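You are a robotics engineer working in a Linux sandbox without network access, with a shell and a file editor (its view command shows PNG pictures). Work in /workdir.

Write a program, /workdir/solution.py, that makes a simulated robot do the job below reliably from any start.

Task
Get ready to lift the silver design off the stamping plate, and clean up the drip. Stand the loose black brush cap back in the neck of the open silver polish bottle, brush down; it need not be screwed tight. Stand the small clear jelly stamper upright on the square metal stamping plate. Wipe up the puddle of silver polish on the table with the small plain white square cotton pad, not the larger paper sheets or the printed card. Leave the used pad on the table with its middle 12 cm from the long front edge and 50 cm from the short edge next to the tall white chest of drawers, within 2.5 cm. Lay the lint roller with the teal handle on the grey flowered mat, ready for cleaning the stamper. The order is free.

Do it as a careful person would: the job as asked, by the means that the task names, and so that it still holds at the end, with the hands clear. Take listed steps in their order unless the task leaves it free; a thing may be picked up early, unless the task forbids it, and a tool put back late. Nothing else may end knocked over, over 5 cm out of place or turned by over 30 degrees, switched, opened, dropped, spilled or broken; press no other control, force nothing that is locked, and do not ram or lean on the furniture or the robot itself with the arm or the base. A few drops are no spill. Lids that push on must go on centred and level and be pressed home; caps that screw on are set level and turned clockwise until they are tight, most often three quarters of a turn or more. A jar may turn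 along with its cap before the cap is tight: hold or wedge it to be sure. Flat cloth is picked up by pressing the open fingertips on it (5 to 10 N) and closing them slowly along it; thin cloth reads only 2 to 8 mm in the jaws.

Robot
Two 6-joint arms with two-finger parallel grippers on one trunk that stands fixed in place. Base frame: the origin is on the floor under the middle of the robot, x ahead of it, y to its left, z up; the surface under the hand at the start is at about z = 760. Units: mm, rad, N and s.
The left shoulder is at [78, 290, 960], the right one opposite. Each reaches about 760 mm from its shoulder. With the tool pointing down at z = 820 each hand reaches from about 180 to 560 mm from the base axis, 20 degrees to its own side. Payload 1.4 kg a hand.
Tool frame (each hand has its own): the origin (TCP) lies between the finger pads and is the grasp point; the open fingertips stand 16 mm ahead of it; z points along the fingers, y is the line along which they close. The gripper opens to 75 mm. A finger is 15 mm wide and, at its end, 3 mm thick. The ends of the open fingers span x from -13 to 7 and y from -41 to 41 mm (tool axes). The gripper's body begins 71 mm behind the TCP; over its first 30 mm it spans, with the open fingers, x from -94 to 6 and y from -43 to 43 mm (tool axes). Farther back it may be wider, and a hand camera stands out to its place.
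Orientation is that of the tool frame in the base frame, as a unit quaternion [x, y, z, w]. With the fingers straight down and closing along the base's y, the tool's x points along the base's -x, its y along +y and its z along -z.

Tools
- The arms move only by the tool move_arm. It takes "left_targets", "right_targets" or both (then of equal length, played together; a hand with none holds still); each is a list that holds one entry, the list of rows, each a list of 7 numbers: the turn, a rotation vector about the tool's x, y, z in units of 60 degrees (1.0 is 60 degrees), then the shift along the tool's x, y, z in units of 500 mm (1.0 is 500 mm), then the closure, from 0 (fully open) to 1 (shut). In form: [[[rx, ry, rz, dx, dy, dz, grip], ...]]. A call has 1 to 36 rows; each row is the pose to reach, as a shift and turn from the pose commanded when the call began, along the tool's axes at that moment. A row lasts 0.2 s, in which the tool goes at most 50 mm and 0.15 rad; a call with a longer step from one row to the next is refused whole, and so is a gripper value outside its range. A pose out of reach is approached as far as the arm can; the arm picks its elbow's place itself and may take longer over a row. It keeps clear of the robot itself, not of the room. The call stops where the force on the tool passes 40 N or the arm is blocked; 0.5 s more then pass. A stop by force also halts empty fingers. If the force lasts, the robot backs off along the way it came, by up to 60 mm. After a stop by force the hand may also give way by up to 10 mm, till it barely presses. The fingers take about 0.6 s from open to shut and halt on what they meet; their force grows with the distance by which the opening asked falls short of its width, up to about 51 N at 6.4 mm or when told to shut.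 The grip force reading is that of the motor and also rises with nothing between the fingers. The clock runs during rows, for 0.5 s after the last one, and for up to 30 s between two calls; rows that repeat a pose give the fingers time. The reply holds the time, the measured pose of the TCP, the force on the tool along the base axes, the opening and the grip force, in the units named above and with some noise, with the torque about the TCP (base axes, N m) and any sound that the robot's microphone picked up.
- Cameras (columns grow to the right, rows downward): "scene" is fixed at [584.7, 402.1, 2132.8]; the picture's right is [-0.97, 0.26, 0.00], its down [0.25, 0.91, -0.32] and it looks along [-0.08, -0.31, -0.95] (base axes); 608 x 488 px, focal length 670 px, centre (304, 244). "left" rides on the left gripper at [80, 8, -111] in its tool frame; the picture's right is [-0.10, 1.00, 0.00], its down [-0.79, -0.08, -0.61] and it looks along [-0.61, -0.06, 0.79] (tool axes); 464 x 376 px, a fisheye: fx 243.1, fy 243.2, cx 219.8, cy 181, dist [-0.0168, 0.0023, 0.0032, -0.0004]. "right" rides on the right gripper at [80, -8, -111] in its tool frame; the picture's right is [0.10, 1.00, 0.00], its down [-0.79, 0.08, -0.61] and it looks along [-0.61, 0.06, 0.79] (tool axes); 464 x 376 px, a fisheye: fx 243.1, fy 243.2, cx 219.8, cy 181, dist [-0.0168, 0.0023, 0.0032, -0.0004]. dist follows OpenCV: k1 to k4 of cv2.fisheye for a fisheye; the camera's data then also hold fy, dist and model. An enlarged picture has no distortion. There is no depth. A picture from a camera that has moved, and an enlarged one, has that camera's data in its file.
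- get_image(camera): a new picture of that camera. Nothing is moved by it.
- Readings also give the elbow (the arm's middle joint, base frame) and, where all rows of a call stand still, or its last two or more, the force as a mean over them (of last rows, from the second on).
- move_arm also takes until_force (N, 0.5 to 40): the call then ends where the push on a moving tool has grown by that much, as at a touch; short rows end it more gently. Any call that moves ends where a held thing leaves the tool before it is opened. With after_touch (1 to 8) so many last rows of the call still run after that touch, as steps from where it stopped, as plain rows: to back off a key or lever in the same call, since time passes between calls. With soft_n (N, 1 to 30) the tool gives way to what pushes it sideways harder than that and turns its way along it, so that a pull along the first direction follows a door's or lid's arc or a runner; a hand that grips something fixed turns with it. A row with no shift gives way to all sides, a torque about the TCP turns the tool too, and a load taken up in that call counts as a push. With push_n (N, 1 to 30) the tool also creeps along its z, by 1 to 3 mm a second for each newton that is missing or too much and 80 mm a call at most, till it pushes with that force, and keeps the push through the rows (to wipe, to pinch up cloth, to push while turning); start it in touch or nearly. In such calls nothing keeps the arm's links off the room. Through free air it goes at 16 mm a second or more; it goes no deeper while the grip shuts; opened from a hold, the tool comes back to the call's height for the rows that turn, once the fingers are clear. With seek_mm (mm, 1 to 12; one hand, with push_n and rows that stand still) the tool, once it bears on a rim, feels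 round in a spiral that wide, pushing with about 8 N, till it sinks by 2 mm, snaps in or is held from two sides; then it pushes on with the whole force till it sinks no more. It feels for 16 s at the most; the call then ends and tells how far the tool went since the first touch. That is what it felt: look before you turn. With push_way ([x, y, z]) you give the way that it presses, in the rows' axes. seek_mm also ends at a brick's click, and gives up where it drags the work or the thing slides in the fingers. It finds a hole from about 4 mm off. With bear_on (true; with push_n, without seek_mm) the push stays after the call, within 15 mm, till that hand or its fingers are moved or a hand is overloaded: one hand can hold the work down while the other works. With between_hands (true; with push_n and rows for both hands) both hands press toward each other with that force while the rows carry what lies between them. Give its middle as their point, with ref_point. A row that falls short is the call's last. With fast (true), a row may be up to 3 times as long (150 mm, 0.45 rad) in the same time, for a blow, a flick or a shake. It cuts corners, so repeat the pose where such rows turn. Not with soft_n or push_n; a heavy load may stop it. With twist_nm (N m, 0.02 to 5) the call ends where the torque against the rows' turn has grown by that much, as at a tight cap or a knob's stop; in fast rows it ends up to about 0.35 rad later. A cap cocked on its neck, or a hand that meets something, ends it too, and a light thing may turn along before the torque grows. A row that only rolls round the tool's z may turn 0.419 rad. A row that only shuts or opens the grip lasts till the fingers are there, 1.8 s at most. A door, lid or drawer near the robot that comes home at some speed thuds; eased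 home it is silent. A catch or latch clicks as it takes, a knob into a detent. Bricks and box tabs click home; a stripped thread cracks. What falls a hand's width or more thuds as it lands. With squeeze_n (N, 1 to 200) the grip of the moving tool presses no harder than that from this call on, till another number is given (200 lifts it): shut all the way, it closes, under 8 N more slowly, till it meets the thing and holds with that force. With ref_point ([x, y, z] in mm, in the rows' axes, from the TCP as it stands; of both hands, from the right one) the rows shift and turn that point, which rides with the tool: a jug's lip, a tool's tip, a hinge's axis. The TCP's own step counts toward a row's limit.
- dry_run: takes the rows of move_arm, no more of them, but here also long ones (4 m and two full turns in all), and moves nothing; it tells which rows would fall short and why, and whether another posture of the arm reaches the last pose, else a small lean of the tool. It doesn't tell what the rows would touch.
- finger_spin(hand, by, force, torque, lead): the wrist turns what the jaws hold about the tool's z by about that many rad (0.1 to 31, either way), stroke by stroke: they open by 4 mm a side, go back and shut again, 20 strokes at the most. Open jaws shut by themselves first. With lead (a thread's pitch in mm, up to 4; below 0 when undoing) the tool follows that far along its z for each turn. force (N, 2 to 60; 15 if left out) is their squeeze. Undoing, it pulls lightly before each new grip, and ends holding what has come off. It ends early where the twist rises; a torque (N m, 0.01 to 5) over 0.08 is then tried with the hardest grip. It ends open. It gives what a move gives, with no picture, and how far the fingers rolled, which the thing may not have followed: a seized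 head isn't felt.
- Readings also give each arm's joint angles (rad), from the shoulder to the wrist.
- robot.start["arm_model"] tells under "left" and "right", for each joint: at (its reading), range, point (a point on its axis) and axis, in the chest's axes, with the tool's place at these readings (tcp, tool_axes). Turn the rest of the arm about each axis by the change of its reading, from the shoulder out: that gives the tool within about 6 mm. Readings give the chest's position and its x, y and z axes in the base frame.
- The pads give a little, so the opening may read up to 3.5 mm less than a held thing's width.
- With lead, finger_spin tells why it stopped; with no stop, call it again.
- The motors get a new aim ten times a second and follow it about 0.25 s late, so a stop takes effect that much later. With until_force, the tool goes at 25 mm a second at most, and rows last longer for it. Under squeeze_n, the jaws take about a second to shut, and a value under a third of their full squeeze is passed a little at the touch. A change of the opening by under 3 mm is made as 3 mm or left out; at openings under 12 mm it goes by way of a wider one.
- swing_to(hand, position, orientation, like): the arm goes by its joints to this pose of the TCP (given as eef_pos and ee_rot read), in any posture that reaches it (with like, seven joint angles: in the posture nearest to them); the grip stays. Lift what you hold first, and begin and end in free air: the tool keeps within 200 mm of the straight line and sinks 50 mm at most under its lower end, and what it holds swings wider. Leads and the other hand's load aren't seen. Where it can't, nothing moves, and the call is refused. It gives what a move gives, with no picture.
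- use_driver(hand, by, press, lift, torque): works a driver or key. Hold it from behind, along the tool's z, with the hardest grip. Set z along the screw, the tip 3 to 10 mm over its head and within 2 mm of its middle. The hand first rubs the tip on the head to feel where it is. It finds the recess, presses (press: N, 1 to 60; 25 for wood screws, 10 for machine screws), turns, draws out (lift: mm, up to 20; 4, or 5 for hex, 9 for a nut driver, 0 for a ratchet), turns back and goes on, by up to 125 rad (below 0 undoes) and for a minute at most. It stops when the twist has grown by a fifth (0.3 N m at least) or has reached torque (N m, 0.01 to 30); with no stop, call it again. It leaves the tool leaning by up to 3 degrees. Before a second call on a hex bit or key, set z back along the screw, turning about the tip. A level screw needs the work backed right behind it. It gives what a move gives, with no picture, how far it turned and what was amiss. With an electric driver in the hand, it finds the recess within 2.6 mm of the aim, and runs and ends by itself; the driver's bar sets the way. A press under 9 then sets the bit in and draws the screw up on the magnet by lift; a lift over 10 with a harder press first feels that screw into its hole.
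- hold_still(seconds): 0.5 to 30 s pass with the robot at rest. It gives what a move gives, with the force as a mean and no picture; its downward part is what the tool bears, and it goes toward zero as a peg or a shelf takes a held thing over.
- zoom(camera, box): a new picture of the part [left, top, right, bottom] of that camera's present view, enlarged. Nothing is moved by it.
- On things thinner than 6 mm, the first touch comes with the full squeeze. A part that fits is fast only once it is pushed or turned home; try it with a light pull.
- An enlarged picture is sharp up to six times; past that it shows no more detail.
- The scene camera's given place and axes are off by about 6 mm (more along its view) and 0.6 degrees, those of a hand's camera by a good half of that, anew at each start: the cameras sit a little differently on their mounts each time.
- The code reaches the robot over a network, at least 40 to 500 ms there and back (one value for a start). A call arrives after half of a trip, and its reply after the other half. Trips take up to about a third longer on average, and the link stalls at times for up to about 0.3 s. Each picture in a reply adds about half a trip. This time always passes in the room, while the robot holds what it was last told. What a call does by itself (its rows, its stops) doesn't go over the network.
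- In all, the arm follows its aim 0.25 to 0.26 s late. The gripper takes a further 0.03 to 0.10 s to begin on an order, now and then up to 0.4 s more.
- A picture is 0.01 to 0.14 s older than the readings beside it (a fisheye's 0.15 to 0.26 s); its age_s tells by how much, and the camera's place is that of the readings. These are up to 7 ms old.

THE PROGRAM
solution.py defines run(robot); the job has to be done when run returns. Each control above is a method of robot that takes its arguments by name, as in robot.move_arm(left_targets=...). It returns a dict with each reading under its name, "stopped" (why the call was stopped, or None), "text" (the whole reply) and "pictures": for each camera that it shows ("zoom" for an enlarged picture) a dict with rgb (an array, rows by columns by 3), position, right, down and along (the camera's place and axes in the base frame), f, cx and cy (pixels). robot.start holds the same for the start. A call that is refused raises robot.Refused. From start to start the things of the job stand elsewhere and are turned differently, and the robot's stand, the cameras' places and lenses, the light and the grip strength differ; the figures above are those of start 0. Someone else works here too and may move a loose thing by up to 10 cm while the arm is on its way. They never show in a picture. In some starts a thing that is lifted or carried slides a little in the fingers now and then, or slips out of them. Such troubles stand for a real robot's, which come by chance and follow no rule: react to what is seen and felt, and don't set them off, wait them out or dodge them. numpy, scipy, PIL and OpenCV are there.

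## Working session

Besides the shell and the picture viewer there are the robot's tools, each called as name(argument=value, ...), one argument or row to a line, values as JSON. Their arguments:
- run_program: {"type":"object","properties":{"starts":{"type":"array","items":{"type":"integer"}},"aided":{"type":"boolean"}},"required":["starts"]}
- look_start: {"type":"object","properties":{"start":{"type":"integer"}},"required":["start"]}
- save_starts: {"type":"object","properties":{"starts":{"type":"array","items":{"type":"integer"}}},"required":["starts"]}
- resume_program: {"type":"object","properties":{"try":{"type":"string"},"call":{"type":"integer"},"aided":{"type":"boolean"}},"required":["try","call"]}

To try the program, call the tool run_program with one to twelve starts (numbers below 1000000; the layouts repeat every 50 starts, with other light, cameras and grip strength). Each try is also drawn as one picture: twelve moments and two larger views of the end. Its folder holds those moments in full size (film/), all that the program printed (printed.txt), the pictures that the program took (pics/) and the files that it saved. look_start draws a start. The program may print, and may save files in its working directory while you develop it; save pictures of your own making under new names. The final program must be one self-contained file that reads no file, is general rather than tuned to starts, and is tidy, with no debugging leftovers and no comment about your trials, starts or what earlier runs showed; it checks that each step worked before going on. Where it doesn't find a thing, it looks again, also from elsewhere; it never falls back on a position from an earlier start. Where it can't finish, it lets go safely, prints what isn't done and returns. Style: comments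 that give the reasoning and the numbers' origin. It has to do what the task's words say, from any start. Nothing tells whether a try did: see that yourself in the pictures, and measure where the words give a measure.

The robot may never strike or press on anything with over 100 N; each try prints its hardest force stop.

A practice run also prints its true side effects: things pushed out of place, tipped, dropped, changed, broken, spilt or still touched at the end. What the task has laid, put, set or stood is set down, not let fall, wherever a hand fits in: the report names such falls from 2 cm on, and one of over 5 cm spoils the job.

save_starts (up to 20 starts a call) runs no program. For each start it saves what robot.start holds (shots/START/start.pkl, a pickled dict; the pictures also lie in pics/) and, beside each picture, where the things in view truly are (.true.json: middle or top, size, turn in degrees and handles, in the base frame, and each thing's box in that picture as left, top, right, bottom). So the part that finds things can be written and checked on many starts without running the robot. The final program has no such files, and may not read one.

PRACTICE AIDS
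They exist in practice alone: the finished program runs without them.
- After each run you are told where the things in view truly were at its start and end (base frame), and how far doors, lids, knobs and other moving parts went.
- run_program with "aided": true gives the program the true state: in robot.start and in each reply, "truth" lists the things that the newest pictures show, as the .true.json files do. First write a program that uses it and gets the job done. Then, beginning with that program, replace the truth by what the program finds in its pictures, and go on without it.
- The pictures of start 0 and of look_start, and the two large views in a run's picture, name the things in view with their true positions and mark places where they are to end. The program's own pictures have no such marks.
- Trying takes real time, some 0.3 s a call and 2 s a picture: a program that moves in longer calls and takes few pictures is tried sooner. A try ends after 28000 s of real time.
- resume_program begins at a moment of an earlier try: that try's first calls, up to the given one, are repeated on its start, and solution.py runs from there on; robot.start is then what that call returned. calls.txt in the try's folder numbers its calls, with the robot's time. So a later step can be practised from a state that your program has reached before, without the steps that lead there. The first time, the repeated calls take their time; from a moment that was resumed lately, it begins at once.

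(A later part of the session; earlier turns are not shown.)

```bash
cd /workdir && cat src/b_outline.py src/c_arm.py src/d_plan.py
```

```text
# ---------------------------------------------------------------- outlines

class Edges:
    """The edges of a view, faint and strong alike, against which outlines are scored."""

    def __init__(self, view, blur):
        self.view = view
        shade = cv2.GaussianBlur(np.log(view.rgb.astype(np.float32) + 12), (0, 0), blur)
        gy, gx = np.gradient(shade * blur, axis=(0, 1))
        field = np.dstack([(gx * gx - gy * gy).mean(2), (2 * gx * gy).mean(2)])  # doubled angles
        energy = cv2.GaussianBlur((gx * gx + gy * gy).mean(2), (0, 0), 2 * blur)
        grain = 4 * np.percentile(energy, 15)
        self.field = field / (2 * energy + grain + 1e-4)[..., None]

    def along(self, line):
        """For lines (..., points, 3): about 1 where a piece follows an edge, -1 across one."""
        uv = self.view.pixels(line).astype(np.float32)
        t = unit(uv[..., 1:, :] - uv[..., :-1, :] + np.float32(1e-6))
        middle = (uv[..., 1:, :] + uv[..., :-1, :]) / 2
        field = lookup(self.field, middle)
        return (t[..., 1] ** 2 - t[..., 0] ** 2) * field[..., 0] - 2 * t[..., 0] * t[..., 1] * field[..., 1]

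    def score(self, lines):
        return np.concatenate([self.along(line) for line in lines], -1).mean(-1)


def lookup(image, uv):
    """Values of an image at any number of places; zero outside of it."""
    flat = uv.reshape(-1, 2).astype(np.float32)
    padded = np.pad(flat, ((0, -len(flat) % 512), (0, 0))).reshape(-1, 512, 2)
    values = cv2.remap(image, padded, None, cv2.INTER_LINEAR)
    return values.reshape(-1, *image.shape[2:])[:len(flat)].reshape(uv.shape[:-1] + image.shape[2:])


def search(score, start, reach, step, halvings=0):
    """The parameters within reach of start that score best, on a grid and then on finer ones."""
    best, reach, step = (np.array(a, float) for a in (start, reach, step))
    counts = np.round(reach / step).astype(int)
    for _ in range(halvings + 1):
        tried = best + np.stack(combinations(*(np.arange(-n, n + 1) for n in counts)), -1) * step
        scores = np.concatenate([score(part) for part in np.array_split(tried, len(tried) // 3000 + 1)])
        best, step, counts = tried[scores.argmax()], step / 2, np.minimum(counts, 2)
    return best, scores.max()


def arc(centre, axis, radius, eye, first=-np.pi, last=np.pi, count=33):
    """Part of a circle round an axis; the angles count from the side that faces the eye."""
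    side = unit(np.cross(axis, eye - centre) + 1e-9)
    near = np.cross(side, axis)
    angles = np.linspace(first, last, count)[:, None]
    return centre[..., None, :] + radius * (np.cos(angles) * near[..., None, :] + np.sin(angles) * side[..., None, :])


def flanks(a, b, radius, eye, count=9):
    """The two straight outlines of a cylinder from a to b."""
    axis = unit(b - a)
    away = np.cross(axis, eye - a) + 1e-9
    distance = np.linalg.norm(away, axis=-1, keepdims=True)
    side, toward = away / distance, np.minimum(radius / distance, 1)
    line = a[..., None, :] + np.linspace(0, 1, count)[:, None] * (b - a)[..., None, :]
    return [line + radius * (toward * np.cross(side, axis) + s * np.sqrt(1 - toward ** 2) * side)[..., None, :]
            for s in (1, -1)]


def polyline(vertices, count):
    """Lines through vertices (..., n, 3), each side cut into count pieces."""
    return np.concatenate([np.linspace(vertices[..., i, :], vertices[..., i + 1, :], count, endpoint=False, axis=-2)
                           for i in range(vertices.shape[-2] - 1)] + [vertices[..., -1:, :]], -2)


# ---------------------------------------------------------------- arms

# Joint ranges and link lengths as robot.start["arm_model"] gives them (its third joint is fixed).
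LOW = np.array([-2.583, -1.536, 0.035, -1.536, 0.035, -2.059])
HIGH = np.array([3.019, 2.059, 3.054, 1.536, 3.107, 2.059])
UPPER_ARM, FOREARM, FOREARM_BEND = 264.0, np.hypot(60, 245), np.arctan2(60, 245)
WRIST_TO_TCP = np.array([44.0, 0.0, 166.3])
OPEN = 75.0
# A finger's outline as its camera sees it, in tool axes, with y counted from the pad.
FINGER = np.array([(-29, 0, -14), (-20.5, 0, 0), (-8, 0, 15.5), (6.5, 0, 15.5), (6.5, 1.9, 15.8), (6.5, 2.3, 15.2),
                   (6.5, 4.3, 4), (6.5, 6.4, -8), (6.5, 7.8, -16)])


class Arm:
    """One arm. Poses given to it and by it are true ones, as the hand camera sees them on the mat.

    The readings differ from the truth mostly by a fixed offset of each joint. These offsets are
    fitted to all sightings so far; what is left of the last sighting is applied near to it.
    """

    # Expected sizes of: joint offsets, the shoulder's place, the links' sag.
    PRIOR = np.array([0.04] * 6 + [8.0] * 3 + [0.015] * 2)
    # A joint sticks till its aim is this far off (measured, and taken a little short).
    STICK = np.array([0.0045, 0.0105, 0.004, 0.002, 0.005, 0.004])

    def __init__(self, robot, side):
        self.robot, self.side = robot, side
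        self.sign = 1.0 if side == "right" else -1.0
        self.shoulder = np.array([60.0, -300.0 * self.sign, 960.0])
        self.reply = robot.start
        self.aim = self.reading()
        self.closure = 0.0
        self.mat = None
        self.errors = np.zeros(len(self.PRIOR))
        self.sightings = []
        self.rest = None
        self.lens = View(robot.start["pictures"][side])
        p, R = self.reading()
        self.mount = R.T @ (self.lens.C - p), R.T @ self.lens.R

    # -- readings and kinematics

    def reading(self):
        return (np.array(self.reply[self.side + "_eef_pos"], float),
                Rotation.from_quat(self.reply[self.side + "_ee_rot"]).as_matrix())

    def joints(self):
        return np.delete(self.reply[self.side + "_joint angles"], 2)

    def width(self):
        return self.reply[self.side + "_width"]

    def links(self, q):
        """Shoulder, elbow, both wrist points, and the tool's place and axes, for joint angles."""
        R = turn(2, self.sign * q[..., 0])
        points = [self.shoulder + R @ [20.0, 0, 0]]
        for joint, link in ((1, [0, 0, UPPER_ARM]), (2, [-60.0, 0, 245]), (3, [0, 0, 74.0])):
            R = R @ turn(1, q[..., joint])
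            points.append(points[-1] + R @ link)
        R = R @ turn(0, self.sign * (q[..., 4] - np.pi / 2)) @ turn(2, self.sign * q[..., 5])
        return (*points, points[-1] + R @ WRIST_TO_TCP, R)

    def forward(self, q):
        return self.links(q)[4:]

    def inverse(self, p, R):
        """Joint angles (elbow up) for tool poses, and by how much the arm could stretch farther."""
        x, z = R[..., 0], R[..., 2]
        wrist = p - R @ WRIST_TO_TCP - self.shoulder
        azimuth = np.arctan2(wrist[..., 1], wrist[..., 0])
        out, side = heading(azimuth), heading(azimuth + np.pi / 2)
        pitch = np.arctan2((z * out).sum(-1), z[..., 2]) % (2 * np.pi)
        r = (wrist * out).sum(-1) - 20 - 74 * np.sin(pitch)
        h = wrist[..., 2] - 74 * np.cos(pitch)
        span = np.hypot(r, h)
        bend = np.arccos(np.clip((span ** 2 - UPPER_ARM ** 2 - FOREARM ** 2) / (2 * UPPER_ARM * FOREARM), -1, 1))
        lift = np.arctan2(r, h) - np.arctan2(FOREARM * np.sin(bend), UPPER_ARM + FOREARM * np.cos(bend))
        x0 = np.cos(pitch)[..., None] * out - np.sin(pitch)[..., None] * UP
        roll = np.arctan2((x * np.cross(z, x0)).sum(-1), (x * x0).sum(-1))
        yaw = -np.arcsin(np.clip((z * side).sum(-1), -1, 1))
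        elbow = bend + FOREARM_BEND
        q = [self.sign * azimuth, lift, elbow, pitch - lift - elbow, np.pi / 2 + self.sign * yaw, self.sign * roll]
        return np.stack(q, -1), UPPER_ARM + FOREARM - span

    def _offsets(self, q, errors):
        sag = np.zeros_like(q)
        forearm = np.sin(q[..., 1] + q[..., 2] - FOREARM_BEND)
        sag[..., 1] = errors[9] * (np.sin(q[..., 1]) + forearm / 2)
        sag[..., 2] = errors[10] * forearm
        return errors[:6] + sag

    def _modelled(self, q, errors):
        p, R = self.forward(q + self._offsets(q, errors))
        return p + errors[6:9], R

    def _leftover(self, q):
        if self.rest is None:
            return np.zeros(6)
        near, rest = self.rest
        return np.exp(-np.sum((q - near) ** 2, -1) / 0.25)[..., None] * rest

    def true_pose(self, q):
        p, R = self._modelled(q, self.errors)
        rest = self._leftover(q)
        return p + rest[..., :3], spin(rest[..., 3:]) @ R

    def pose(self):
        return self.true_pose(self.inverse(*self.reading())[0])

    def solve(self, p, R):
        """The joint readings at which the tool truly has a pose, and the reach to spare."""
        p = p - self.errors[6:9]
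        q, _ = self.inverse(p, R)
        rest = self._leftover(q - self._offsets(q, self.errors))
        q, spare = self.inverse(p - rest[..., :3], spin(-rest[..., 3:]) @ R)
        q = q - self._offsets(q, self.errors)
        bend = q[..., 2] - FOREARM_BEND  # the controller, too, must take the elbow for bent
        return q, np.minimum(spare, (UPPER_ARM + FOREARM) * bend * np.abs(bend) / 8)

    # -- the hand camera

    def _camera(self, p, R):
        return p + R @ self.mount[0], R @ self.mount[1]

    def find_fingers(self):
        """Corrects the camera's place on the hand by the outlines of the open fingers."""
        p, R = self.pose()
        view = self.enlarged(p + np.array([[6, 39, 15], [6, -39, 15]]) @ R.T, 14).placed(*self.mount)
        finger = polyline(FINGER, 4) + [0, self.width() / 2, 0]
        offset = np.zeros(3)
        for blur, reach, step, halvings in ((3, 12, 1, 0), (1.2, 1, 0.25, 1)):
            edges = Edges(view, blur)
            offset, score = search(lambda v: edges.score([v[:, None] + finger * [1, s, 1] for s in (1, -1)]),
                                   offset, [reach] * 3, [step] * 3, halvings)
        if score > 0.55:
            self.mount = self.mount[0] - offset, self.mount[1]
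        return score > 0.55

    def camera(self):
        return self.lens.placed(*self._camera(*self.pose()))

    def picture(self):
        picture = self.robot.get_image(camera=self.side)["pictures"][self.side]
        return View(picture).placed(*self._camera(*self.pose()))

    def enlarged(self, points, margin=8):
        """An enlarged picture of the part of the view that holds the points."""
        camera = self.camera()
        uv = camera.pixels(points)
        half = max((np.ptp(uv, axis=0) / 2).max() + margin, 40)
        middle = (uv.min(0) + uv.max(0)) / 2
        box = np.concatenate([np.maximum(middle - half, 0), np.minimum(middle + half, camera.size)])
        if (box[2:] - box[:2]).min() < 20:
            raise Trouble("the place to look at is out of the hand camera's view")
        view = View(self.robot.zoom(camera=self.side, box=box.tolist())["pictures"]["zoom"])
        return view.placed(camera.C, camera.R)

    def locate(self):
        """Finds the hand's true pose over the mat. Returns the picture, or None if it did not."""
        self.reply = self.robot.hold_still(seconds=0.5)
        picture = self.picture()
        view = self.mat.locate(picture, 12) if self.sightings else None
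        view = view or self.mat.locate(picture, 36)  # 6 degrees and 20 mm at the worst
        if view is None:
            return None
        q = self.inverse(*self.reading())[0]
        self.sightings = [s for s in self.sightings if np.abs(s[0] - q).max() > 0.04] + [(q, view.C, view.R)]
        qs, Cs, Rs = map(np.array, zip(*self.sightings))

        def misses(errors):  # the joints' play is about 1.5 mm and 0.3 degrees
            C, R = self._camera(*self._modelled(qs, errors))
            turns = rotvec(R @ Rs.transpose(0, 2, 1))
            return np.concatenate([(C - Cs).ravel() / 1.5, turns.ravel() / 0.005, errors / self.PRIOR])

        self.errors = least_squares(misses, self.errors, x_scale=self.PRIOR, loss="soft_l1", f_scale=2).x
        R = view.R @ self.mount[1].T
        p_model, R_model = self._modelled(q, self.errors)
        self.rest = q, np.concatenate([view.C - R @ self.mount[0] - p_model, rotvec(R @ R_model.T)])
        return view

    # -- motion

    def play(self, poses, opening=None, **options):
        """Sends poses (as the readings count them), a row each. Returns why it stopped, or None."""
        if opening is not None:
            self.closure = float(np.clip(1 - opening / OPEN, 0, 1))
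        for first in range(0, len(poses), 36):
            p0, R0 = self.aim
            part = poses[first:first + 36]
            rows = [[*(rotvec(R0.T @ R) / (np.pi / 3)), *(R0.T @ (p - p0) / 500), self.closure] for p, R in part]
            self.reply = self.robot.move_arm(**{self.side + "_targets": [np.array(rows).tolist()]}, **options)
            self.aim = part[-1]
            if self.reply["stopped"] or "push_n" in options:  # the controller has changed its aim
                self.aim = self.reading()
            if self.reply["stopped"]:
                return self.reply["stopped"]
        return None

    def rows(self, stations, step):
        """Poses along straight lines in joint space, from the present aim through the stations."""
        poses, q0 = [], self.inverse(*self.aim)[0]
        for q1 in stations:
            p, R = self.forward(np.linspace(q0, q1, 21))
            longest = max(np.linalg.norm(np.diff(p, axis=0), axis=1).max() / step,
                          np.linalg.norm(rotvec(R[1:] @ R[:-1].transpose(0, 2, 1)), axis=1).max() / 0.13)
            count = max(1, int(np.ceil(20 * longest)))
            poses += zip(*self.forward(np.linspace(q0, q1, count + 1)[1:]))
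            q0 = q1
        return poses

    def swing(self, stations, step=40, opening=None):
        """A move through free air that ends with a dying wiggle.

        The wiggle frees the joints of their friction's lag (up to 10 mm), so that the arm rests
        where it is aimed.
        """
        wiggle = np.array([1, 1, -1, 1.5, 1.5, 1.5]) * 0.014
        ending = [np.clip(stations[-1] + a * wiggle, LOW, HIGH) for a in (1, -0.8, 0.6, -0.4, 0.2, 0)]
        poses = self.rows(stations, step) + [self.forward(q) for q in ending]
        stop = self.play(poses, opening)
        if stop:
            raise Trouble(f"the {self.side} arm was stopped: {stop}")
        self.aim = self.reading()

    def shift(self, p, R, step=12, opening=None, **options):
        """Goes straight to a true pose near by. Each joint's aim leads it by as much as it sticks."""
        p0, R0 = self.pose()
        now, aim = self.inverse(*self.reading())[0], self.inverse(*self.aim)[0]
        parts = np.linspace(0, 1, int(np.linalg.norm(p - p0) // 20) + 2)[:, None]
        q, _ = self.solve(p0 + parts * (p - p0), spin(parts * rotvec(R @ R0.T)) @ R0)
        way = np.clip(np.diff(q, axis=0) / 0.0015, -1, 1)
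        lead = way * np.clip(np.sign(way) * (aim - now), self.STICK, 2.5 * self.STICK)
        stations = now + q - q[0] + np.vstack([lead[:1], lead])
        stations = np.clip(stations, LOW + 0.005, HIGH - 0.005)
        stations[:, 2] = np.maximum(stations[:, 2], FOREARM_BEND + 0.08)
        return self.play(self.rows(stations, step), opening, **options)

    def settle(self, p, R, within, tries=6, look=True):
        """Corrects by sight till the tool is within so many mm of a pose. Returns the distance."""
        for attempt in range(tries + 1):
            if look:
                self.locate()
            here, axes = self.pose()
            miss = max(np.linalg.norm(here - p), 40 * np.linalg.norm(rotvec(axes @ R.T)))
            if miss < within or attempt == tries:
                return miss
            stop = self.shift(p, R)
            if stop:
                raise Trouble(f"the {self.side} arm was stopped: {stop}")

    def jaws(self, opening, **options):
        self.play([self.aim] * 3, opening, **options)
        return self.width()


# ---------------------------------------------------------------- planning

def hand_shape(arm, opening):
    """The hand as balls (x, y, z, radius) in tool axes; from its description and side views."""
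    balls = []
    for z, back, thick in ((15.5, -9, 3), (9, -14, 3.5), (2, -19, 4.5), (-6, -25, 6), (-14, -30, 9.5),
                           (-23, -37, 13), (-33, -47, 17.5), (-45, -63, 23), (-57, -86, 28)):
        for x in np.linspace(6.5, back, int((6.5 - back) / 10) + 2):
            for y in (opening / 2, opening / 2 + thick):
                balls += [(x, y, z, 0), (x, -y, z, 0)]
    for x in np.linspace(-2, -89, 6):
        for y in np.linspace(-1, 1, 6):
            balls += [(x, y * max(38, opening / 2 + 21), -69, 9), (x, y * 38, -86, 9)]
    balls += [(-44, 0, -110, 34), (-44, 0, -135, 34), (-44, 0, -165, 40), (-44, 0, -200, 40), (-85, 0, -103, 16)]
    x, y, z = arm.mount[0]
    balls += [(rod, y, z - 12, 7) for rod in range(-10, 80, 10)] + [(x + 7.5, y, z - 10, 18)]
    return np.array(balls, float)


def clearance(balls, p, R, obstacles):
    """Least gap between balls that ride with the poses and upright cylinders (x, y, radius, top)."""
    points = (p[:, None] + balls[:, :3] @ R.transpose(0, 2, 1)).astype(np.float32)
    gap = np.full(len(p), 100.0)
    for x, y, radius, top in obstacles:
        aside = np.maximum(np.hypot(points[..., 0] - x, points[..., 1] - y) - radius, 0)
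        gap = np.minimum(gap, (np.hypot(aside, np.maximum(points[..., 2] - top, 0)) - balls[:, 3]).min(1))
    return gap


def drawn_back(arm, p, R, height):
    """The place from which a pose is approached: above it, and a little nearer, for the reach."""
    return p + height * (UP - 0.25 * unit((p - arm.shoulder) * [1, 1, 0]))


def strain(arm, p, R, opening, obstacles, height, lift=None):
    """How uncomfortable poses and the way down to them are; infinite where they can't be had.

    Each margin (reach, joint ranges, gaps to the table and to things) counts the more the smaller
    it is. The way down starts at drawn_back(), or straight above where lift is given.
    """
    top = drawn_back(arm, p, R, height) if lift is None else p + lift * UP
    cost = np.zeros(len(p))
    for place in (p, top):
        q, spare = arm.solve(place, R)
        room = np.minimum(q - LOW, HIGH - q).min(-1)
        cost += np.where((spare > 2) & (room > 0.02), np.exp(-np.abs(spare) / 7) + np.exp(-np.abs(room) / 0.06), np.inf)
    fine = np.isfinite(cost)
    p, top, R = p[fine], top[fine], R[fine]
    balls = hand_shape(arm, opening)
    body = balls[balls[:, 2] < -20]
    table = (p[:, 2:] + R[:, 2] @ body[:, :3].T - body[:, 3]).min(1) - MAT_Z
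    gap = np.minimum(table, np.min([clearance(balls, p + part * (top - p), R, obstacles) for part in (0, 0.25, 0.6)], 0))
    cost[fine] += np.where(gap > 1.5, 3 * np.exp(-np.abs(gap) / 5), np.inf)
    return cost


def grasp_axes(axis, across, pitch, roll):
    """Tool axes for holding a rod: the fingers close across it and point pitch off its axis.

    They come from the side opposite to across, rolled about the axis; the hand's body lies over
    the end to which the axis points, its camera over the other.
    """
    inward = np.cos(roll)[:, None] * across + np.sin(roll)[:, None] * np.cross(axis, across)
    z = np.cos(pitch)[:, None] * axis + np.sin(pitch)[:, None] * inward
    x = np.cos(pitch)[:, None] * inward - np.sin(pitch)[:, None] * axis
    return np.stack([x, np.cross(z, x), z], -1)
```

```bash
cd /workdir && cat dev.py exp1.py exp2.py show.py tools.py
```

```text
"""development helpers: build, record and replay"""
import glob,pickle,os,json,numpy as np
from PIL import Image
def source(): return ''.join(open(f).read() for f in sorted(glob.glob('/workdir/src/*.py')))
def load():
    import types,sys
    open('/tmp/built_%d.py'%os.getpid(),'w').write(source())
    m=types.ModuleType('main');exec(compile(source(),'/tmp/built_%d.py'%os.getpid(),'exec'),m.__dict__);return m
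def strip(r):
    r=dict(r);r['pictures']={k:{a:b for a,b in v.items() if a!='rgb'} for k,v in r.get('pictures',{}).items()};return r
class Rec:
    def __init__(s,robot):
        s.r=robot;s.start=robot.start;s.Refused=robot.Refused;s.f=open('calls.pkl','wb');pickle.dump(('start',{},strip(robot.start)),s.f);s.n=0;s.last=robot.start
    def __getattr__(s,name):
        def call(**kw):
            r=getattr(s.r,name)(**kw);s.n+=1;s.last=r;pickle.dump((name,kw,strip(r)),s.f);s.f.flush();return r
        return call
def calls(run):
    out=[];f=open(f'/workdir/runs/{run}/calls.pkl','rb')
    while True:
        try: out.append(pickle.load(f))
        except EOFError: return out
_idx={}
def index(run,C):
    if run not in _idx:
        fs=sorted((f for f in os.listdir(f'/workdir/runs/{run}/pics') if f.endswith('.png') and f[0].isdigit()),key=lambda f:int(f.split('_')[0]))
        nums=sorted({int(f.split('_')[0]) for f in fs})
        ns=[n for n,c in enumerate(C) if c[2]['pictures']]
        _idx[run]=dict(zip(ns,nums))
    return _idx[run]
def reply(run,n,C=None):
    C=C or calls(run);r=dict(C[n][2]);i=index(run,C)
    r['pictures']={k:dict(v,rgb=np.array(Image.open(f'/workdir/runs/{run}/pics/{i[n]:03d}_{k}.png').convert('RGB'))) for k,v in r['pictures'].items()};return r
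def rgb(run,n,C=None): return list(reply(run,n,C)['pictures'].values())[0]['rgb']
class End(BaseException): pass
class Replay:
    class Refused(Exception): pass
    def __init__(s,run): s.run=run;s.C=calls(run);s.n=0;s.start=s.last=reply(run,0,s.C)
    def __getattr__(s,name):
        def call(**kw):
            s.n+=1
            if s.n>=len(s.C) or s.C[s.n][0]!=name: raise End(s.n,name)
            s.last=reply(s.run,s.n,s.C);return s.last
        return call
def things(r):
    T={}
    for o in r['truth']:
        if o['name']=='polish brush cap' and 'polish brush cap' in T and o['tilt']<30: continue
        T[o['name']]=o
    return T
def keep(tag,view,**extra):
    with open('views.pkl','ab') as f: pickle.dump((tag,dict(view.__dict__),extra),f)
def views(run,M):
    out=[];f=open(f'/workdir/runs/{run}/views.pkl','rb')
    while True:
        try: t,d,e=pickle.load(f)
        except EOFError: return out
        v=M.View.__new__(M.View);v.__dict__.update(d);v.tag=t;v.extra=e;out.append(v)
import sys; sys.path.insert(0,'/workdir')
import dev; M=dev.load(); globals().update({k:v for k,v in M.__dict__.items() if not k.startswith('__')})
np.set_printoptions(precision=1,suppress=True,linewidth=170)
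def setup(robot):
    arms={h:Arm(robot,h) for h in ('left','right')}
    for a in arms.values():
        a.park=a.inverse(np.array([130,-490*a.sign,1010.]),leaning(-1.22*a.sign,0.))[0]
        a.swing([a.inverse(np.array([300,-470*a.sign,1000.]),leaning(-.6*a.sign,0.))[0]])
        if not a.find_fingers(): print('NO FINGERS')
        a.swing([a.park])
    sc=SceneCamera(robot);mat=Mat(sc)
    for a in arms.values(): a.mat=mat
    T=dev.things(robot.start);m=np.array(T['flowered work mat']['centre'])
    W=lambda p: mat.centre+turn(2,mat.yaw)@(np.array(p,float)-m)
    for v in mat.views: dev.keep('mat',v,centre=mat.centre,yaw=mat.yaw,T=T)
    dev.keep('scene',sc.picture())
    for v in sc.cover(corners(mat.centre+[-280,50,0],(170,480)),.9): dev.keep('front',v)
    return arms,sc,mat,T,m,W
def calib(a,mat,spots=((-130,90,900,.25,0),(-60,60,880,.55,1.5),(-60,60,880,.55,-1.5),(-30,40,880,.75,0)),looks={}):
    for dx,dy,z,lean,roll in spots:
        p=mat.centre*[1,1,0]+[dx,-a.sign*dy,z];az=np.arctan2(*(p-a.shoulder)[1::-1])
        q,sp=a.solve(p,leaning(az,lean)@turn(2,roll))
        if sp<3: continue
        a.swing([q]);p0=a.pose()[0];v=a.locate()
        if v is None: print('calib failed');continue
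        dev.keep('calib',v)
        for k,c in looks.items():
            pts=np.array([at_height(c,761),at_height(c,815)])
            if a.camera().inset(pts).min()>25: dev.keep(k,a.enlarged(pts,22),at=c)
def xyz(x,z): return np.stack([x[...,0],x[...,1],z+0*x[...,0]],-1)
def cap_lines(top,axis,eye): return [arc(top,axis,7.9,eye,.9,5.38,21),arc(top+32*axis,axis,8,eye,-1.3,1.3,17)]+flanks(top,top+32*axis,8,eye)
def fit(view,lines,x,reach,step):
    E=Edges(view,3);x,s=search(lambda x:E.score(lines(x)),x,reach,step)
    E=Edges(view,1.3);return search(lambda x:E.score(lines(x)),x,step,np.array(step)/2,2)
def run(robot):
    robot=dev.Rec(robot)
    arms,sc,mat,T,m,W=setup(robot)
    import feas
    bot=W(T['silver stamping polish']['centre']);st=W(T['jelly stamper']['centre'])
    b=heading(np.radians(25)+mat.yaw);mouth=W(m+[-7,-15,9])-b*-2.5
    obs=feas.obstacles(mat.centre,bot,st);obs2=feas.obstacles(mat.centre,None,st).tolist()+[(bot[0],bot[1],14,793)]
    for a in arms.values():
        calib(a,mat,looks=dict(bottle=bot,stamper=st));a.swing([a.park])
    best=(np.inf,)
    for a in arms.values():
        pitch,roll,s=combinations(np.radians(np.arange(40,62,2.)),np.radians(np.arange(-20,21,2.5)),[16.,20.,24.])
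        R=grasp_axes(b,-UP,pitch,roll)
        corner=np.array([6.5,0,15.5]);drop=8-1.5-11*np.abs(np.sin(roll))
        p=mouth-s[:,None]*b-R@corner+(drop/np.cos(roll))[:,None]*(np.cos(pitch)[:,None]*R[...,0]+np.sin(pitch)[:,None]*R[...,2])
        c1=strain(a,p,R,28,obs,45)+(roll/.35)**2+((pitch-.95)/.5)**2
        for i in np.argsort(c1)[:150]:
            if not np.isfinite(c1[i]): break
            yaw=np.radians(np.arange(0,360,3.));R2=grasp_axes(-UP,heading(0.),np.full(len(yaw),pitch[i]),yaw)
            held=R[i].T@(mouth-p[i]);p2=at_height(bot,797)-R2@held
            c=c1[i]+strain(a,p2,R2,24,obs2,0,lift=55);j=c.argmin()
            if c[j]<best[0]: best=(c[j],a,p[i],R[i],p2[j],R2[j],held,np.degrees([pitch[i],roll[i],yaw[j]]),s[i],c1[i])
    print(best[0],best[1].side,best[6:])
    _,a,p,R,p2,R2,held=best[:7]
    def settle(p,R,within,tries=6):
        out=[]
        for k in range(tries+1):
            ok=a.locate();h,A=a.pose();miss=max(np.linalg.norm(h-p),40*np.linalg.norm(rotvec(A@R.T)));out.append(miss if ok else -miss)
            if miss<within or k==tries: return np.array(out)
            a.shift(p,R)
    a.swing([a.solve(drawn_back(a,p,R,130),R)[0],a.solve(drawn_back(a,p,R,40),R)[0]],opening=28)
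    print('pre',settle(drawn_back(a,p,R,40),R,2));v=a.enlarged(np.array([mouth-35*b,mouth+30*b]),14);dev.keep('lying',v)
    top=mouth-32*b;x,s=fit(v,lambda x:cap_lines(xyz(x,770),heading(x[...,2]),v.C),[*top[:2],np.radians(25)],[6,6,.2],[1,1,.04]);print('cap',x[:2]-top[:2],np.degrees(x[2]),s)
    p=p+xyz(x,770)-top;top=xyz(x,770);b=heading(x[2]);mouth=top+32*b
    a.shift(p+8*UP,R);print('near',settle(p+8*UP,R,1.5))
    a.shift(p,R);print('at',settle(p,R,1),a.pose()[0]-p,a.reply[a.side+'_contact_force'])
    pp,RR=a.pose();htop=RR.T@(top-pp);axis=RR.T@b;h=[*htop,np.arctan2(-axis[0],axis[2])];h[1]=0;print('held',htop,np.degrees(h[3]))
    print('w',a.jaws(0,squeeze_n=20))
    print(a.shift(drawn_back(a,p,R,80),R),a.width())
    ax=lambda t:np.stack([-np.sin(t),0*t,np.cos(t)],-1)
    def look(tag,extra=()):
        pp,RR=a.pose();v=a.enlarged(np.array([pp+RR@h[:3],pp+RR@(h[:3]+61*ax(np.array(h[3]))),*extra]),22);dev.keep(tag,v,pose=(pp,RR),h=h)
        u=v.placed(*a.mount);x,s=fit(u,lambda x:cap_lines(x[...,:3],ax(x[...,3]),u.C),h,[3,.5,3,.1],[.75,.5,.75,.025])
        print(tag,x[:3],round(np.degrees(x[3]),1),'tip',x[:3]+61*ax(x[3]),round(s,2));return v,x
    look('lifted')
    a.swing([a.solve(p2+110*UP,R2)[0],a.solve(p2+60*UP,R2)[0]],step=25)
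    def target(z):
        A=spin(np.cross(R2@ax(h[3]),-UP))@R2;return at_height(bot,z)-A@(h[:3]+61*ax(h[3])),A
    h=np.array(h);p3,R3=target(830)
    print('hover',settle(p3-5*unit(R3[:,2]*[1,1,0]),R3,2))
    v,h=look('hover',[at_height(bot,790)])
    x,s=fit(v,lambda x:[arc(xyz(x,808),UP,r,v.C) for r in (4.25,5.8)],bot[:2],[3,3],[.3,.3]);print('neck',x-bot[:2],s);bot=x
    for z,within in ((818,1),(812,.7),(805,1),(795,1.2),(784,.7),(777,1),(770,1.5)):
        p3,R3=target(z);r=a.shift(p3,R3);miss=settle(p3,R3,within,3);pp,RR=a.pose()
        print(z,r,miss,pp+RR@(h[:3]+61*ax(h[3]))-at_height(bot,z),a.reply[a.side+'_contact_force']);look(str(z),[at_height(bot,780)])
    a.jaws(26);look('open',[at_height(bot,780)])
    print(a.shift(p3+45*UP,R3));a.locate();dev.keep('after',a.enlarged(np.array([at_height(bot,761),at_height(bot,830)]),20),at=bot)
    a.swing([a.solve(p2+110*UP,R2)[0],a.park]);sc.picture()
    print([(t['name'],t['centre'],t['tilt']) for t in robot.last['truth'] if 'cap' in t['name'] or 'silver' in t['name']])
from exp1 import *
def run(robot):
    robot=dev.Rec(robot)
    arms,sc,mat,T,m,W=setup(robot)
    a=arms['right'];calib(a,mat)
    pad=W(T['cotton pad']['centre']);pud=W(m+[-245,0,0]);goal=W(m+[-298,-250,0]);pinch=m[1]>25
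    R=leaning(.14,0.);op=44 if pinch else 34
    def st(tag,r=None):
        print(tag,r and r[:60],a.pose()[0],a.width(),a.reply['right_contact_force']);p,A=a.pose();dev.keep('w'+tag,a.enlarged(np.array([at_height(p,760)]),70))
    a.swing([a.solve(at_height(pad,900),R)[0],a.solve(at_height(pad,800),R)[0]],opening=op);p0=a.pose()[0];print('loc',a.locate() is not None,a.pose()[0]-p0);st('above')
    st('near',a.shift(at_height(pad,784),R))
    st('press',a.play([a.aim]*8,push_n=7))
    if pinch:
        for w in (36,28,20,12,0): a.play([a.aim]*3,w,push_n=7)
        st('pinched');st('up',a.shift(at_height(pad,820),R));a.shift(at_height(pud,820),R);st('over');a.shift(at_height(pud,790),R);st('down',a.play([a.aim]*10,push_n=4))
    def drag(to,**k):
        p,A=a.aim;d=(to-a.pose()[0])*[1,1,0];n=int(np.linalg.norm(d)//10)+1
        return a.play([(p+d*i/n,A) for i in range(1,n+1)],push_n=5)
    st('on',drag(pud))
    for d in ([0,30,0],[15,-20,0],[-15,20,0]): st('rub',drag(pud+d))
    st('goal',drag(goal));st('goal',drag(goal))
    if pinch: a.jaws(40)
    st('up',a.shift(at_height(goal,850),R));a.swing([a.park])
    for v in sc.cover(corners(pad,(100,200)),.7): dev.keep('end',v)
    print(goal-W(dev.things(robot.last)['cotton pad']['centre']))
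from tools import *
import dev,sys,re;M=dev.load()
ims=[];size=int(sys.argv[2]);cols=int(sys.argv[3])
for run in sys.argv[4:]:
    for v in dev.views(run,M):
        if re.fullmatch(sys.argv[1],v.tag):
            im=cv2.resize(bright(v.rgb,.8),(size,size*v.rgb.shape[0]//v.rgb.shape[1]),interpolation=cv2.INTER_AREA);cv2.putText(im,run.split('start')[1]+' '+v.tag,(3,14),0,.45,(255,255,0));ims.append(im)
print(len(ims));save('v/a.png',tile(ims,cols))
import json,pickle,numpy as np,cv2
from PIL import Image
def truth(s):
    return json.load(open(f'shots/{s}/pics/000_scene.true.json'))['things']
def start(s):
    return pickle.load(open(f'shots/{s}/start.pkl','rb'))
def grid(ims,cols):
    h=max(i.shape[0] for i in ims);w=max(i.shape[1] for i in ims)
    rows=(len(ims)+cols-1)//cols
    out=np.zeros((rows*h,cols*w,3),np.uint8)
    for k,i in enumerate(ims):
        if i.ndim==2: i=np.dstack([i]*3)
        out[(k//cols)*h:(k//cols)*h+i.shape[0],(k%cols)*w:(k%cols)*w+i.shape[1]]=i
    return out
def save(p,a): Image.fromarray(np.ascontiguousarray(a)).save(p)

def plot(series,w=600,h=200,title=''):
    """series: list of y arrays or (x,y)"""
    im=np.full((h,w,3),255,np.uint8);S=[(np.arange(len(s)),np.array(s,float)) if not isinstance(s,tuple) else s for s in series]
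    xs=np.concatenate([s[0] for s in S]);ys=np.concatenate([s[1] for s in S]);x0,x1,y0,y1=np.nanmin(xs),np.nanmax(xs),np.nanmin(ys),np.nanmax(ys)
    for (x,y),c in zip(S,[(0,0,0),(255,0,0),(0,160,0),(0,0,255),(255,128,0),(160,0,160)]):
        k=np.isfinite(y);P=np.stack([5+(x[k]-x0)/(x1-x0+1e-9)*(w-10),h-5-(y[k]-y0)/(y1-y0+1e-9)*(h-20)],1)
        cv2.polylines(im,[np.int32(P*16)],False,c,1,cv2.LINE_AA,4)
    cv2.putText(im,f'{title} y {y0:.3g}..{y1:.3g}',(3,11),0,.4,(0,0,0),1);cv2.rectangle(im,(0,0),(w-1,h-1),(180,180,180));return im

def draw(view,lines,im=None,col=(255,0,0),scale=2):
    im=cv2.resize(view.rgb,None,fx=scale,fy=scale,interpolation=cv2.INTER_CUBIC) if im is None else im
    for l in lines:
        for u in (view.pixels(l).reshape(-1,2)+.5)*scale-.5:
            if np.abs(u).max()<5000: cv2.circle(im,tuple(int(x) for x in np.round(u*16)),16,col,-1,cv2.LINE_AA,4)
    return im
def mk(M,d):
    v=M.View.__new__(M.View);v.__dict__.update(d);return v
def bright(im,g=.6): return np.uint8(255*(im/255.)**g)
tile=grid
import os
if os.path.exists('/workdir/v/a.png') and os.getcwd()=='/workdir': os.remove('/workdir/v/a.png')
```

View /workdir/start0/pics/000_scene.png

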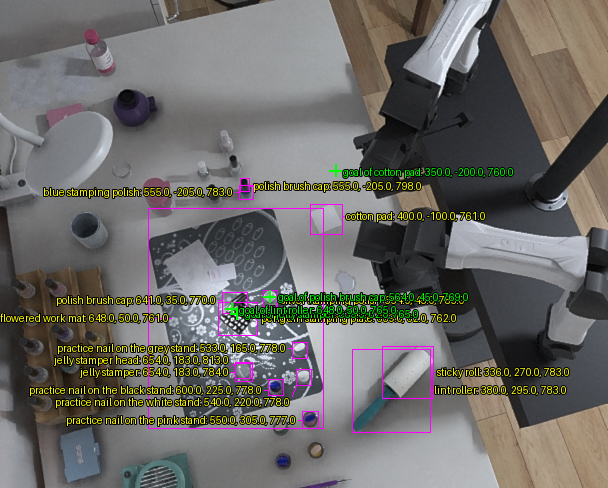

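```bash
cd /workdir && cat feas.py && python -c "
import json
for t in json.load(open('shots/0/pics/000_scene.true.json'))['things']: print(t)
" | cut -c1-260; ls runs; ls runs/015_start1; cat runs/015_start1/printed.txt | head -30
```

```text
from lib import *
from tools import *
def hand_balls(h,w):
    out=[]
    # fingers: (z, x from, thickness)
    for z,x0,t in ((14.5,-8,3),(8,-13,4),(0,-19,5),(-10,-26,7),(-20,-34,11),(-32,-47,16),(-45,-62,22),(-57,-85,27)):
        r=t/2
        for x in np.linspace(6-min(r,5),x0+min(r,5),max(2,int((6-x0)/max(t,6))+1)):
            for s in (1,-1): out.append((x,s*(w/2+r),z,r,0))
    for x in np.linspace(-4,-87,5):
        for y in np.linspace(-1,1,5)*max(38,w/2+18): out.append((x,y,-72,11,1));out.append((x,y*.8,-86,11,1))
    for z in (-110,-135,-165,-200): out.append((-44,0,z,34 if z>-150 else 40,1))
    y=-8.5*SIGN[h]
    for x in np.arange(-10,80,10): out.append((x,y,-123,6,2))
    out.append((87,y,-121,18,2))
    return np.array(out)
def obstacles(m,bot,st):
    o=[(m[0]+a,m[1]+b,17,796) for a,b in ((-115,115),(-108,170),(-48,175),(-98,255),(-93,315),(-38,255),(-33,315))]
    o+=[(m[0]+a,m[1]+b,14,829) for a,b in ((-93,-255),(-83,-315),(-23,-260),(-13,-315),(-78,-380))]
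    if bot is not None: o+=[(bot[0],bot[1],14,795),(bot[0],bot[1],7,808)]
    if st is not None: o+=[(st[0],st[1],17,820)]
    return np.array(o,float)
def clear(h,p,R,w,obs):
    B=hand_balls(h,w);P=p[:,None]+np.einsum('nij,kj->nki',R,B[:,:3]);r=B[:,3]
    tab=P[...,2]-r-761
    tip=tab[:,B[:,2]>5].min(1);tab=(tab+np.maximum(0,(B[:,2]+60)/6))[:,B[:,2]<=5].min(1)
    d=np.full(len(p),99.)
    for x,y,rr,top in obs:
        a=np.maximum(np.hypot(P[...,0]-x,P[...,1]-y)-rr,0);b=np.maximum(P[...,2]-top,0)
        d=np.minimum(d,(np.hypot(a,b)-r).min(1))
    return tip,tab,d
def layouts():
  for s in range(30):
    T={}
    for c in ['scene','left','right']:
        for o in json.load(open(f'shots/{s}/pics/000_{c}.true.json'))['things']: T[o['name']]=o
    yield s,np.array(T['flowered work mat']['centre']),np.array(T['silver stamping polish']['centre']),np.array(T['jelly stamper']['centre'])
def frames(b,u,th,ps):
    # b brush dir, u = "down" side perpendicular; tool z = cos th * b + sin th * u'
    v=np.cross(b,u);up=np.cos(ps)[:,None]*u+np.sin(ps)[:,None]*v
    z=np.cos(th)[:,None]*b+np.abs(np.sin(th))[:,None]*up
    x=np.sign(th)[:,None]*(np.abs(np.sin(th))[:,None]*b-np.cos(th)[:,None]*up)
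    return np.stack([x,np.cross(z,x),z],-1)
if __name__=='__main__':
  b=np.array([np.cos(np.radians(25)),np.sin(np.radians(25)),0])
  for s,m,bot,st in layouts():
    cap=np.array([m[0]-7,m[1]-15,770])-b*16
    obs=obstacles(m,bot,st);line=f'{s:2d} {m[:2].astype(int)} bot {(bot-m)[:2].astype(int)} '
    for h in ('right','left'):
        th,ps=[a.ravel() for a in np.meshgrid(np.radians(np.r_[-160:-19:4,20:161:4]),np.radians(np.arange(-40,41,5)))]
        R=frames(b,np.array([0,0,-1.]),th,ps)
        G=np.array([0,0,9.]);p=cap-R@G
        tip,_,_=clear(h,p,R,22,obs[:0]);G=G+np.maximum(0,1-tip)[:,None]/(-R[:,2,2:3])*[0,0,1];p=cap-np.einsum('nij,nj->ni',R,G)
        q,sl=ik(h,p,R);tip,tab,d=clear(h,p,R,28,obs)
        ok=(sl>2)&(margin(q)>.06)&(tab>6)&(d>5)&(G[:,2]<14)
        res={}
        for t in np.unique(th[ok]):
            ya=np.radians(np.arange(0,360,5.));R2=frames(np.array([0,0,-1.]),np.array([1.,0,0]),np.full(len(ya),t),ya)
            k=ok&(th==t);g=G[k].min(0)
            p2=np.array([bot[0],bot[1],815])-R2@g;q2,s2=ik(h,p2,R2);q3,s3=ik(h,p2+[0,0,40],R2)
            _,tab2,d2=clear(h,p2,R2,28,obstacles(m,None,st))
            ok2=(s2>2)&(s3>2)&(margin(q2)>.06)&(margin(q3)>.06)&(tab2>6)&(d2>5)
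            res[int(round(np.degrees(t)))]=(np.degrees(np.abs(ps[k]).min()),ok2.sum())
        good=[f'{t}/{int(round(v[0]))}:{v[1]}' for t,v in res.items() if v[1]]
        ks=sorted(res)
        line+=f' | {h[0]} pick {ks[:1]+ks[-1:]} n{len(ks)} ins '+' '.join(good[::max(1,len(good)//3)])
    print(line)
{'name': 'polish brush cap', 'centre': [641.0, 35.0, 770.0], 'size': [16.0, 16.0, 61.0], 'yaw': 32.0, 'tilt': 90, 'foot_top_z': [762.0, 778.0], 'box': [222, 292, 247, 313]}
{'name': 'silver stamping polish', 'centre': [564.0, 45.0, 785.0], 'size': [28.0, 28.0, 47.0], 'yaw': -66.0, 'tilt': 0, 'foot_top_z': [761.0, 808.0], 'box': [263, 290, 277, 306]}
{'name': 'jelly stamper', 'centre': [654.0, 183.0, 784.0], 'size': [34.0, 34.0, 46.0], 'yaw': -109.0, 'tilt': 0, 'foot_top_z': [761.0, 807.0], 'box': [235, 362, 252, 381]}
{'name': 'penguin stamping plate', 'centre': [639.0, 62.0, 762.0], 'size': [60.0, 60.0, 1.0], 'yaw': 126.0, 'tilt': 0, 'foot_top_z': [761.0, 762.0], 'box': [218, 302, 257, 335]}
{'name': 'cotton pad', 'centre': [400.0, -100.0, 761.0], 'corners': [[431.0, -123.0, 761.0], [423.0, -69.0, 761.0], [369.0, -77.0, 761.0], [377.0, -131.0, 761.0]], 'top_z': 761.0, 'own_corners': [[369.0, -77.0, 761.0], [377.0, -131.0, 761.0], [431.0, -123.0, 7
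{'name': 'table front strip', 'top': [355.0, 50.0, 760.0], 'size': [1200.0, 240.0], 'yaw': -90.0}
{'name': 'lint roller', 'centre': [380.0, 295.0, 783.0], 'size': [213.0, 32.0, 24.0], 'yaw': -150.0, 'tilt': 0, 'foot_top_z': [771.0, 795.0], 'box': [352, 349, 430, 432]}
{'name': 'flowered work mat', 'centre': [648.0, 50.0, 761.0], 'size': [420.0, 285.0, 1.0], 'yaw': -90.0, 'tilt': 0, 'foot_top_z': [760.0, 761.0], 'box': [148, 208, 323, 428]}
{'name': 'sticky roll', 'centre': [336.0, 270.0, 783.0], 'moves': 'turns', 'axis': [-0.87, -0.5, 0.0], 'pivot': [380.0, 295.0, 783.0], 'now': -0.0, 'shut_open': [0.0, 360.0], 'box': [382, 346, 433, 398]}
{'name': 'practice nail on the grey stand', 'centre': [533.0, 165.0, 778.0], 'size': [32.0, 32.0, 33.0], 'yaw': -78.0, 'tilt': 0, 'foot_top_z': [761.0, 795.0], 'box': [292, 342, 307, 358]}
{'name': 'practice nail on the white stand', 'centre': [540.0, 220.0, 778.0], 'size': [32.0, 32.0, 33.0], 'yaw': -95.0, 'tilt': 0, 'foot_top_z': [761.0, 795.0], 'box': [296, 369, 311, 385]}
{'name': 'polish brush cap', 'centre': [555.0, -205.0, 798.0], 'size': [16.0, 16.0, 61.0], 'yaw': -115.0, 'tilt': 0, 'foot_top_z': [767.0, 828.0], 'box': [240, 178, 249, 191]}
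{'name': 'practice nail on the pink stand', 'centre': [550.0, 305.0, 777.0], 'size': [32.0, 32.0, 33.0], 'yaw': -86.0, 'tilt': 0, 'foot_top_z': [760.0, 793.0], 'box': [302, 411, 318, 428]}
{'name': 'practice nail on the black stand', 'centre': [600.0, 225.0, 778.0], 'size': [32.0, 32.0, 33.0], 'yaw': -104.0, 'tilt': 0, 'foot_top_z': [761.0, 795.0], 'box': [268, 379, 283, 395]}
{'name': 'blue stamping polish', 'centre': [555.0, -205.0, 783.0], 'size': [28.0, 28.0, 47.0], 'yaw': -115.0, 'tilt': 0, 'foot_top_z': [760.0, 807.0], 'box': [239, 185, 253, 199]}
{'name': 'jelly stamper head', 'centre': [654.0, 183.0, 813.0], 'moves': 'slides', 'axis': [0.0, 0.0, -1.0], 'now': -0.0, 'shut_open': [0.0, 4.0], 'box': [235, 363, 250, 378]}
003_start2
004_start2
005_start2
006_start0
006_start1
006_start2
006_start3
006_start4
006_start5
007_start1
008_start1
009_start4
010_start1
010_start4
011_start1
012_start1
012_start4
013_start1
014_start1
015_start1
015_start4
calls.pkl
calls.txt
film
film.png
pics
printed.txt
solution.py
views.pkl
loc True [ 6.3 -0.1 -0.1]
above None [357.2 -95.4 799.6] 44.0 [-0.7, -1.0, 0.6]
near None [349.7 -96.3 783. ] 44.0 [0.0, -0.3, 2.6]
press None [349.6 -95.9 777.5] 44.0 [-2.0, -3.0, 8.4]
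pinched None [349.5 -93.3 777.2] 3.9 [-1.6, -1.5, 10.4]
up None [347.9 -99.2 800.6] 3.6 [0.6, 0.5, -2.0]
over None [351.6  52.6 800.4] 3.6 [-6.1, -8.1, -0.4]
down None [351.8  51.2 778.5] 3.6 [3.3, 3.8, 7.0]
on None [351.7  51.3 778.3] 3.6 [-5.2, -5.9, 5.0]
rub None [352.5  70.5 778.6] 3.4 [-5.8, -9.4, 6.5]
rub None [357.   64.8 778.2] 3.4 [1.9, 6.9, 7.7]
rub None [353.6  67.5 778.3] 3.4 [3.9, 4.8, 8.7]
goal None [ 325.5 -174.5  777.9] 2.8 [3.3, 7.2, 10.6]
goal None [ 308.5 -200.   778.7] 2.8 [4.4, 5.2, 8.9]
up None [ 277.8 -216.3  837.8] 39.8 [1.1, -1.3, -2.1]
[-4. 11. -1.]
```

```bash
cd /workdir && python show.py 'w.*' 232 6 015_start4 && cat runs/015_start4/printed.txt | head -20; cat runs/015_start4/calls.txt | tail -32 | cut -c1-200
```

```text
10
loc True [4.8 0.5 1.1]
above None [ 346.9 -148.8  801.5] 34.2 [-2.1, -1.0, 0.6]
near None [ 342.9 -150.6  782.5] 34.2 [0.0, 0.4, 1.0]
press None [ 342.6 -150.3  778.7] 34.2 [-1.8, -1.3, 8.6]
on None [340.7  -8.9 779.1] 34.2 [-3.2, -5.2, 6.2]
rub None [342.6  27.9 779.4] 34.2 [-6.3, -8.9, 6.0]
rub None [357.    9.8 780.3] 33.9 [3.8, 7.1, 8.0]
rub None [353.1  12.4 780.6] 34.2 [5.5, 1.6, 8.4]
goal None [ 290.7 -255.7  778.4] 33.9 [2.6, 4.0, 8.8]
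goal None [ 290.4 -254.9  778.1] 33.9 [-3.8, 0.3, 9.7]
up None [ 286.4 -255.5  839.7] 34.2 [0.3, -1.1, -2.2]
[1. 7. 0.]
24 42.1 s get_image
25 49.7 s move_arm
26 51.2 s hold_still
27 51.8 s get_image
28 57.0 s move_arm
29 58.5 s hold_still
30 59.0 s get_image
31 63.8 s move_arm
32 65.3 s hold_still
33 65.8 s get_image
34 66.9 s zoom
35 68.7 s move_arm
36 69.2 s zoom
37 72.0 s move_arm
38 72.5 s zoom
39 76.7 s move_arm
40 77.2 s zoom
41 79.2 s move_arm
42 79.7 s zoom
43 82.2 s move_arm
44 82.6 s zoom
45 84.5 s move_arm
46 84.9 s zoom
47 91.6 s move_arm
48 92.0 s zoom
49 93.5 s move_arm
50 94.0 s zoom
51 97.0 s move_arm
52 97.5 s zoom
53 102.1 s move_arm
54 102.6 s zoom
55 103.3 s zoom
```

View /workdir/v/a.png

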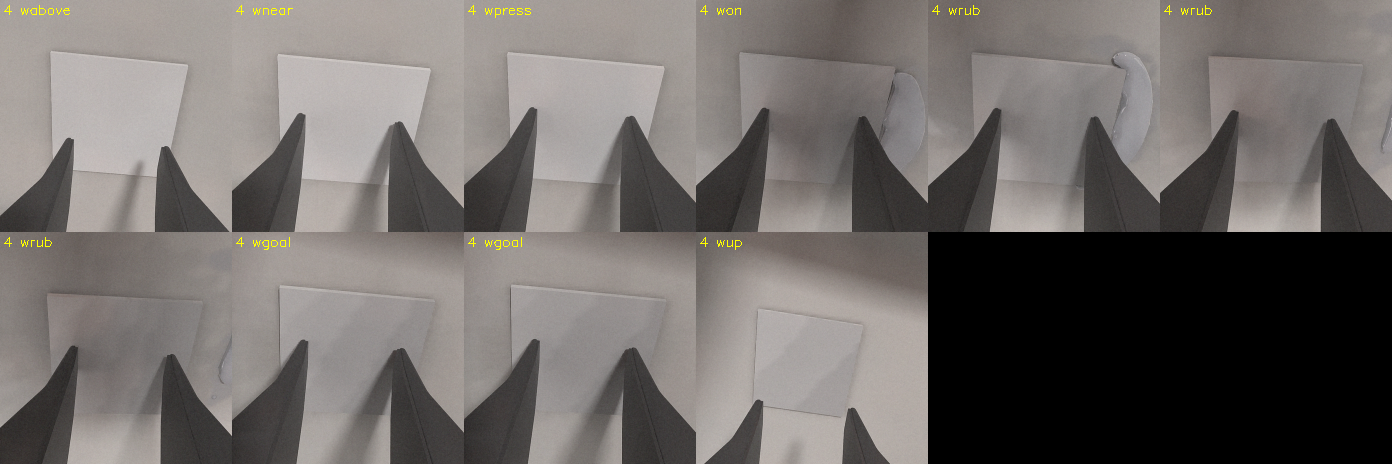

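```bash
cd /workdir && cat > exp2.py <<'EOF'
from exp1 import *
def run(robot):
    robot=dev.Rec(robot)
    arms,sc,mat,T,m,W=setup(robot)
    a=arms['right'];calib(a,mat)
    pad=W(T['cotton pad']['centre']);pud=W(m+[-245,0,0]);goal=W(m+[-298,-250,0]);slow=m[1]>25
    R=leaning(.14,0.);op=34
    def scene(tag):
        for v in sc.cover(corners(pud,(70,80)),.4)[:1]: dev.keep(tag,v)
    def st(tag,r=None):
        print(tag,r and r[:60],a.pose()[0],a.width(),a.reply['right_contact_force']);p,A=a.pose();dev.keep('w'+tag,a.enlarged(np.array([at_height(p,760)+[0,15,0]]),85))
    a.swing([a.solve(at_height(pud,880),R)[0]],opening=75);a.locate();dev.keep('wpud',a.enlarged(corners(at_height(pud,760),(40,40)),5))
    a.swing([a.solve(at_height(pad,900),R)[0],a.solve(at_height(pad,800),R)[0]],opening=op);p0=a.pose()[0];print('loc',a.locate() is not None,a.pose()[0]-p0)
    a.shift(at_height(pad,784),R)
    a.play([a.aim]*8,push_n=7)
    def drag(to,step=10):
        p,A=a.aim;d=(to-a.pose()[0])*[1,1,0];n=int(np.linalg.norm(d)//step)+1
        return a.play([(p+d*i/n,A) for i in range(1,n+1)],push_n=5)
    st('on',drag(pud+[0,-50,0]))
    for y in range(-40,41,10):
        st(str(y),drag(pud+[0,y,0],.3 if slow else .8))
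    st('back',drag(pud+[0,-100,0]))
    here=a.pose()[0];a.shift(at_height(here,850),R)
    a.swing([a.solve(at_height(pud,880),R)[0]],opening=75);a.locate();dev.keep('wpud',a.enlarged(corners(at_height(pud,760)+[0,25,0],(50,60)),5))
    a.swing([a.park])
    for v in sc.cover(corners(pud,(60,100)),.7): dev.keep('wend',v)
EOF
cat solution.py
```

```text
import sys; sys.path.insert(0,'/workdir')
from exp2 import run
```

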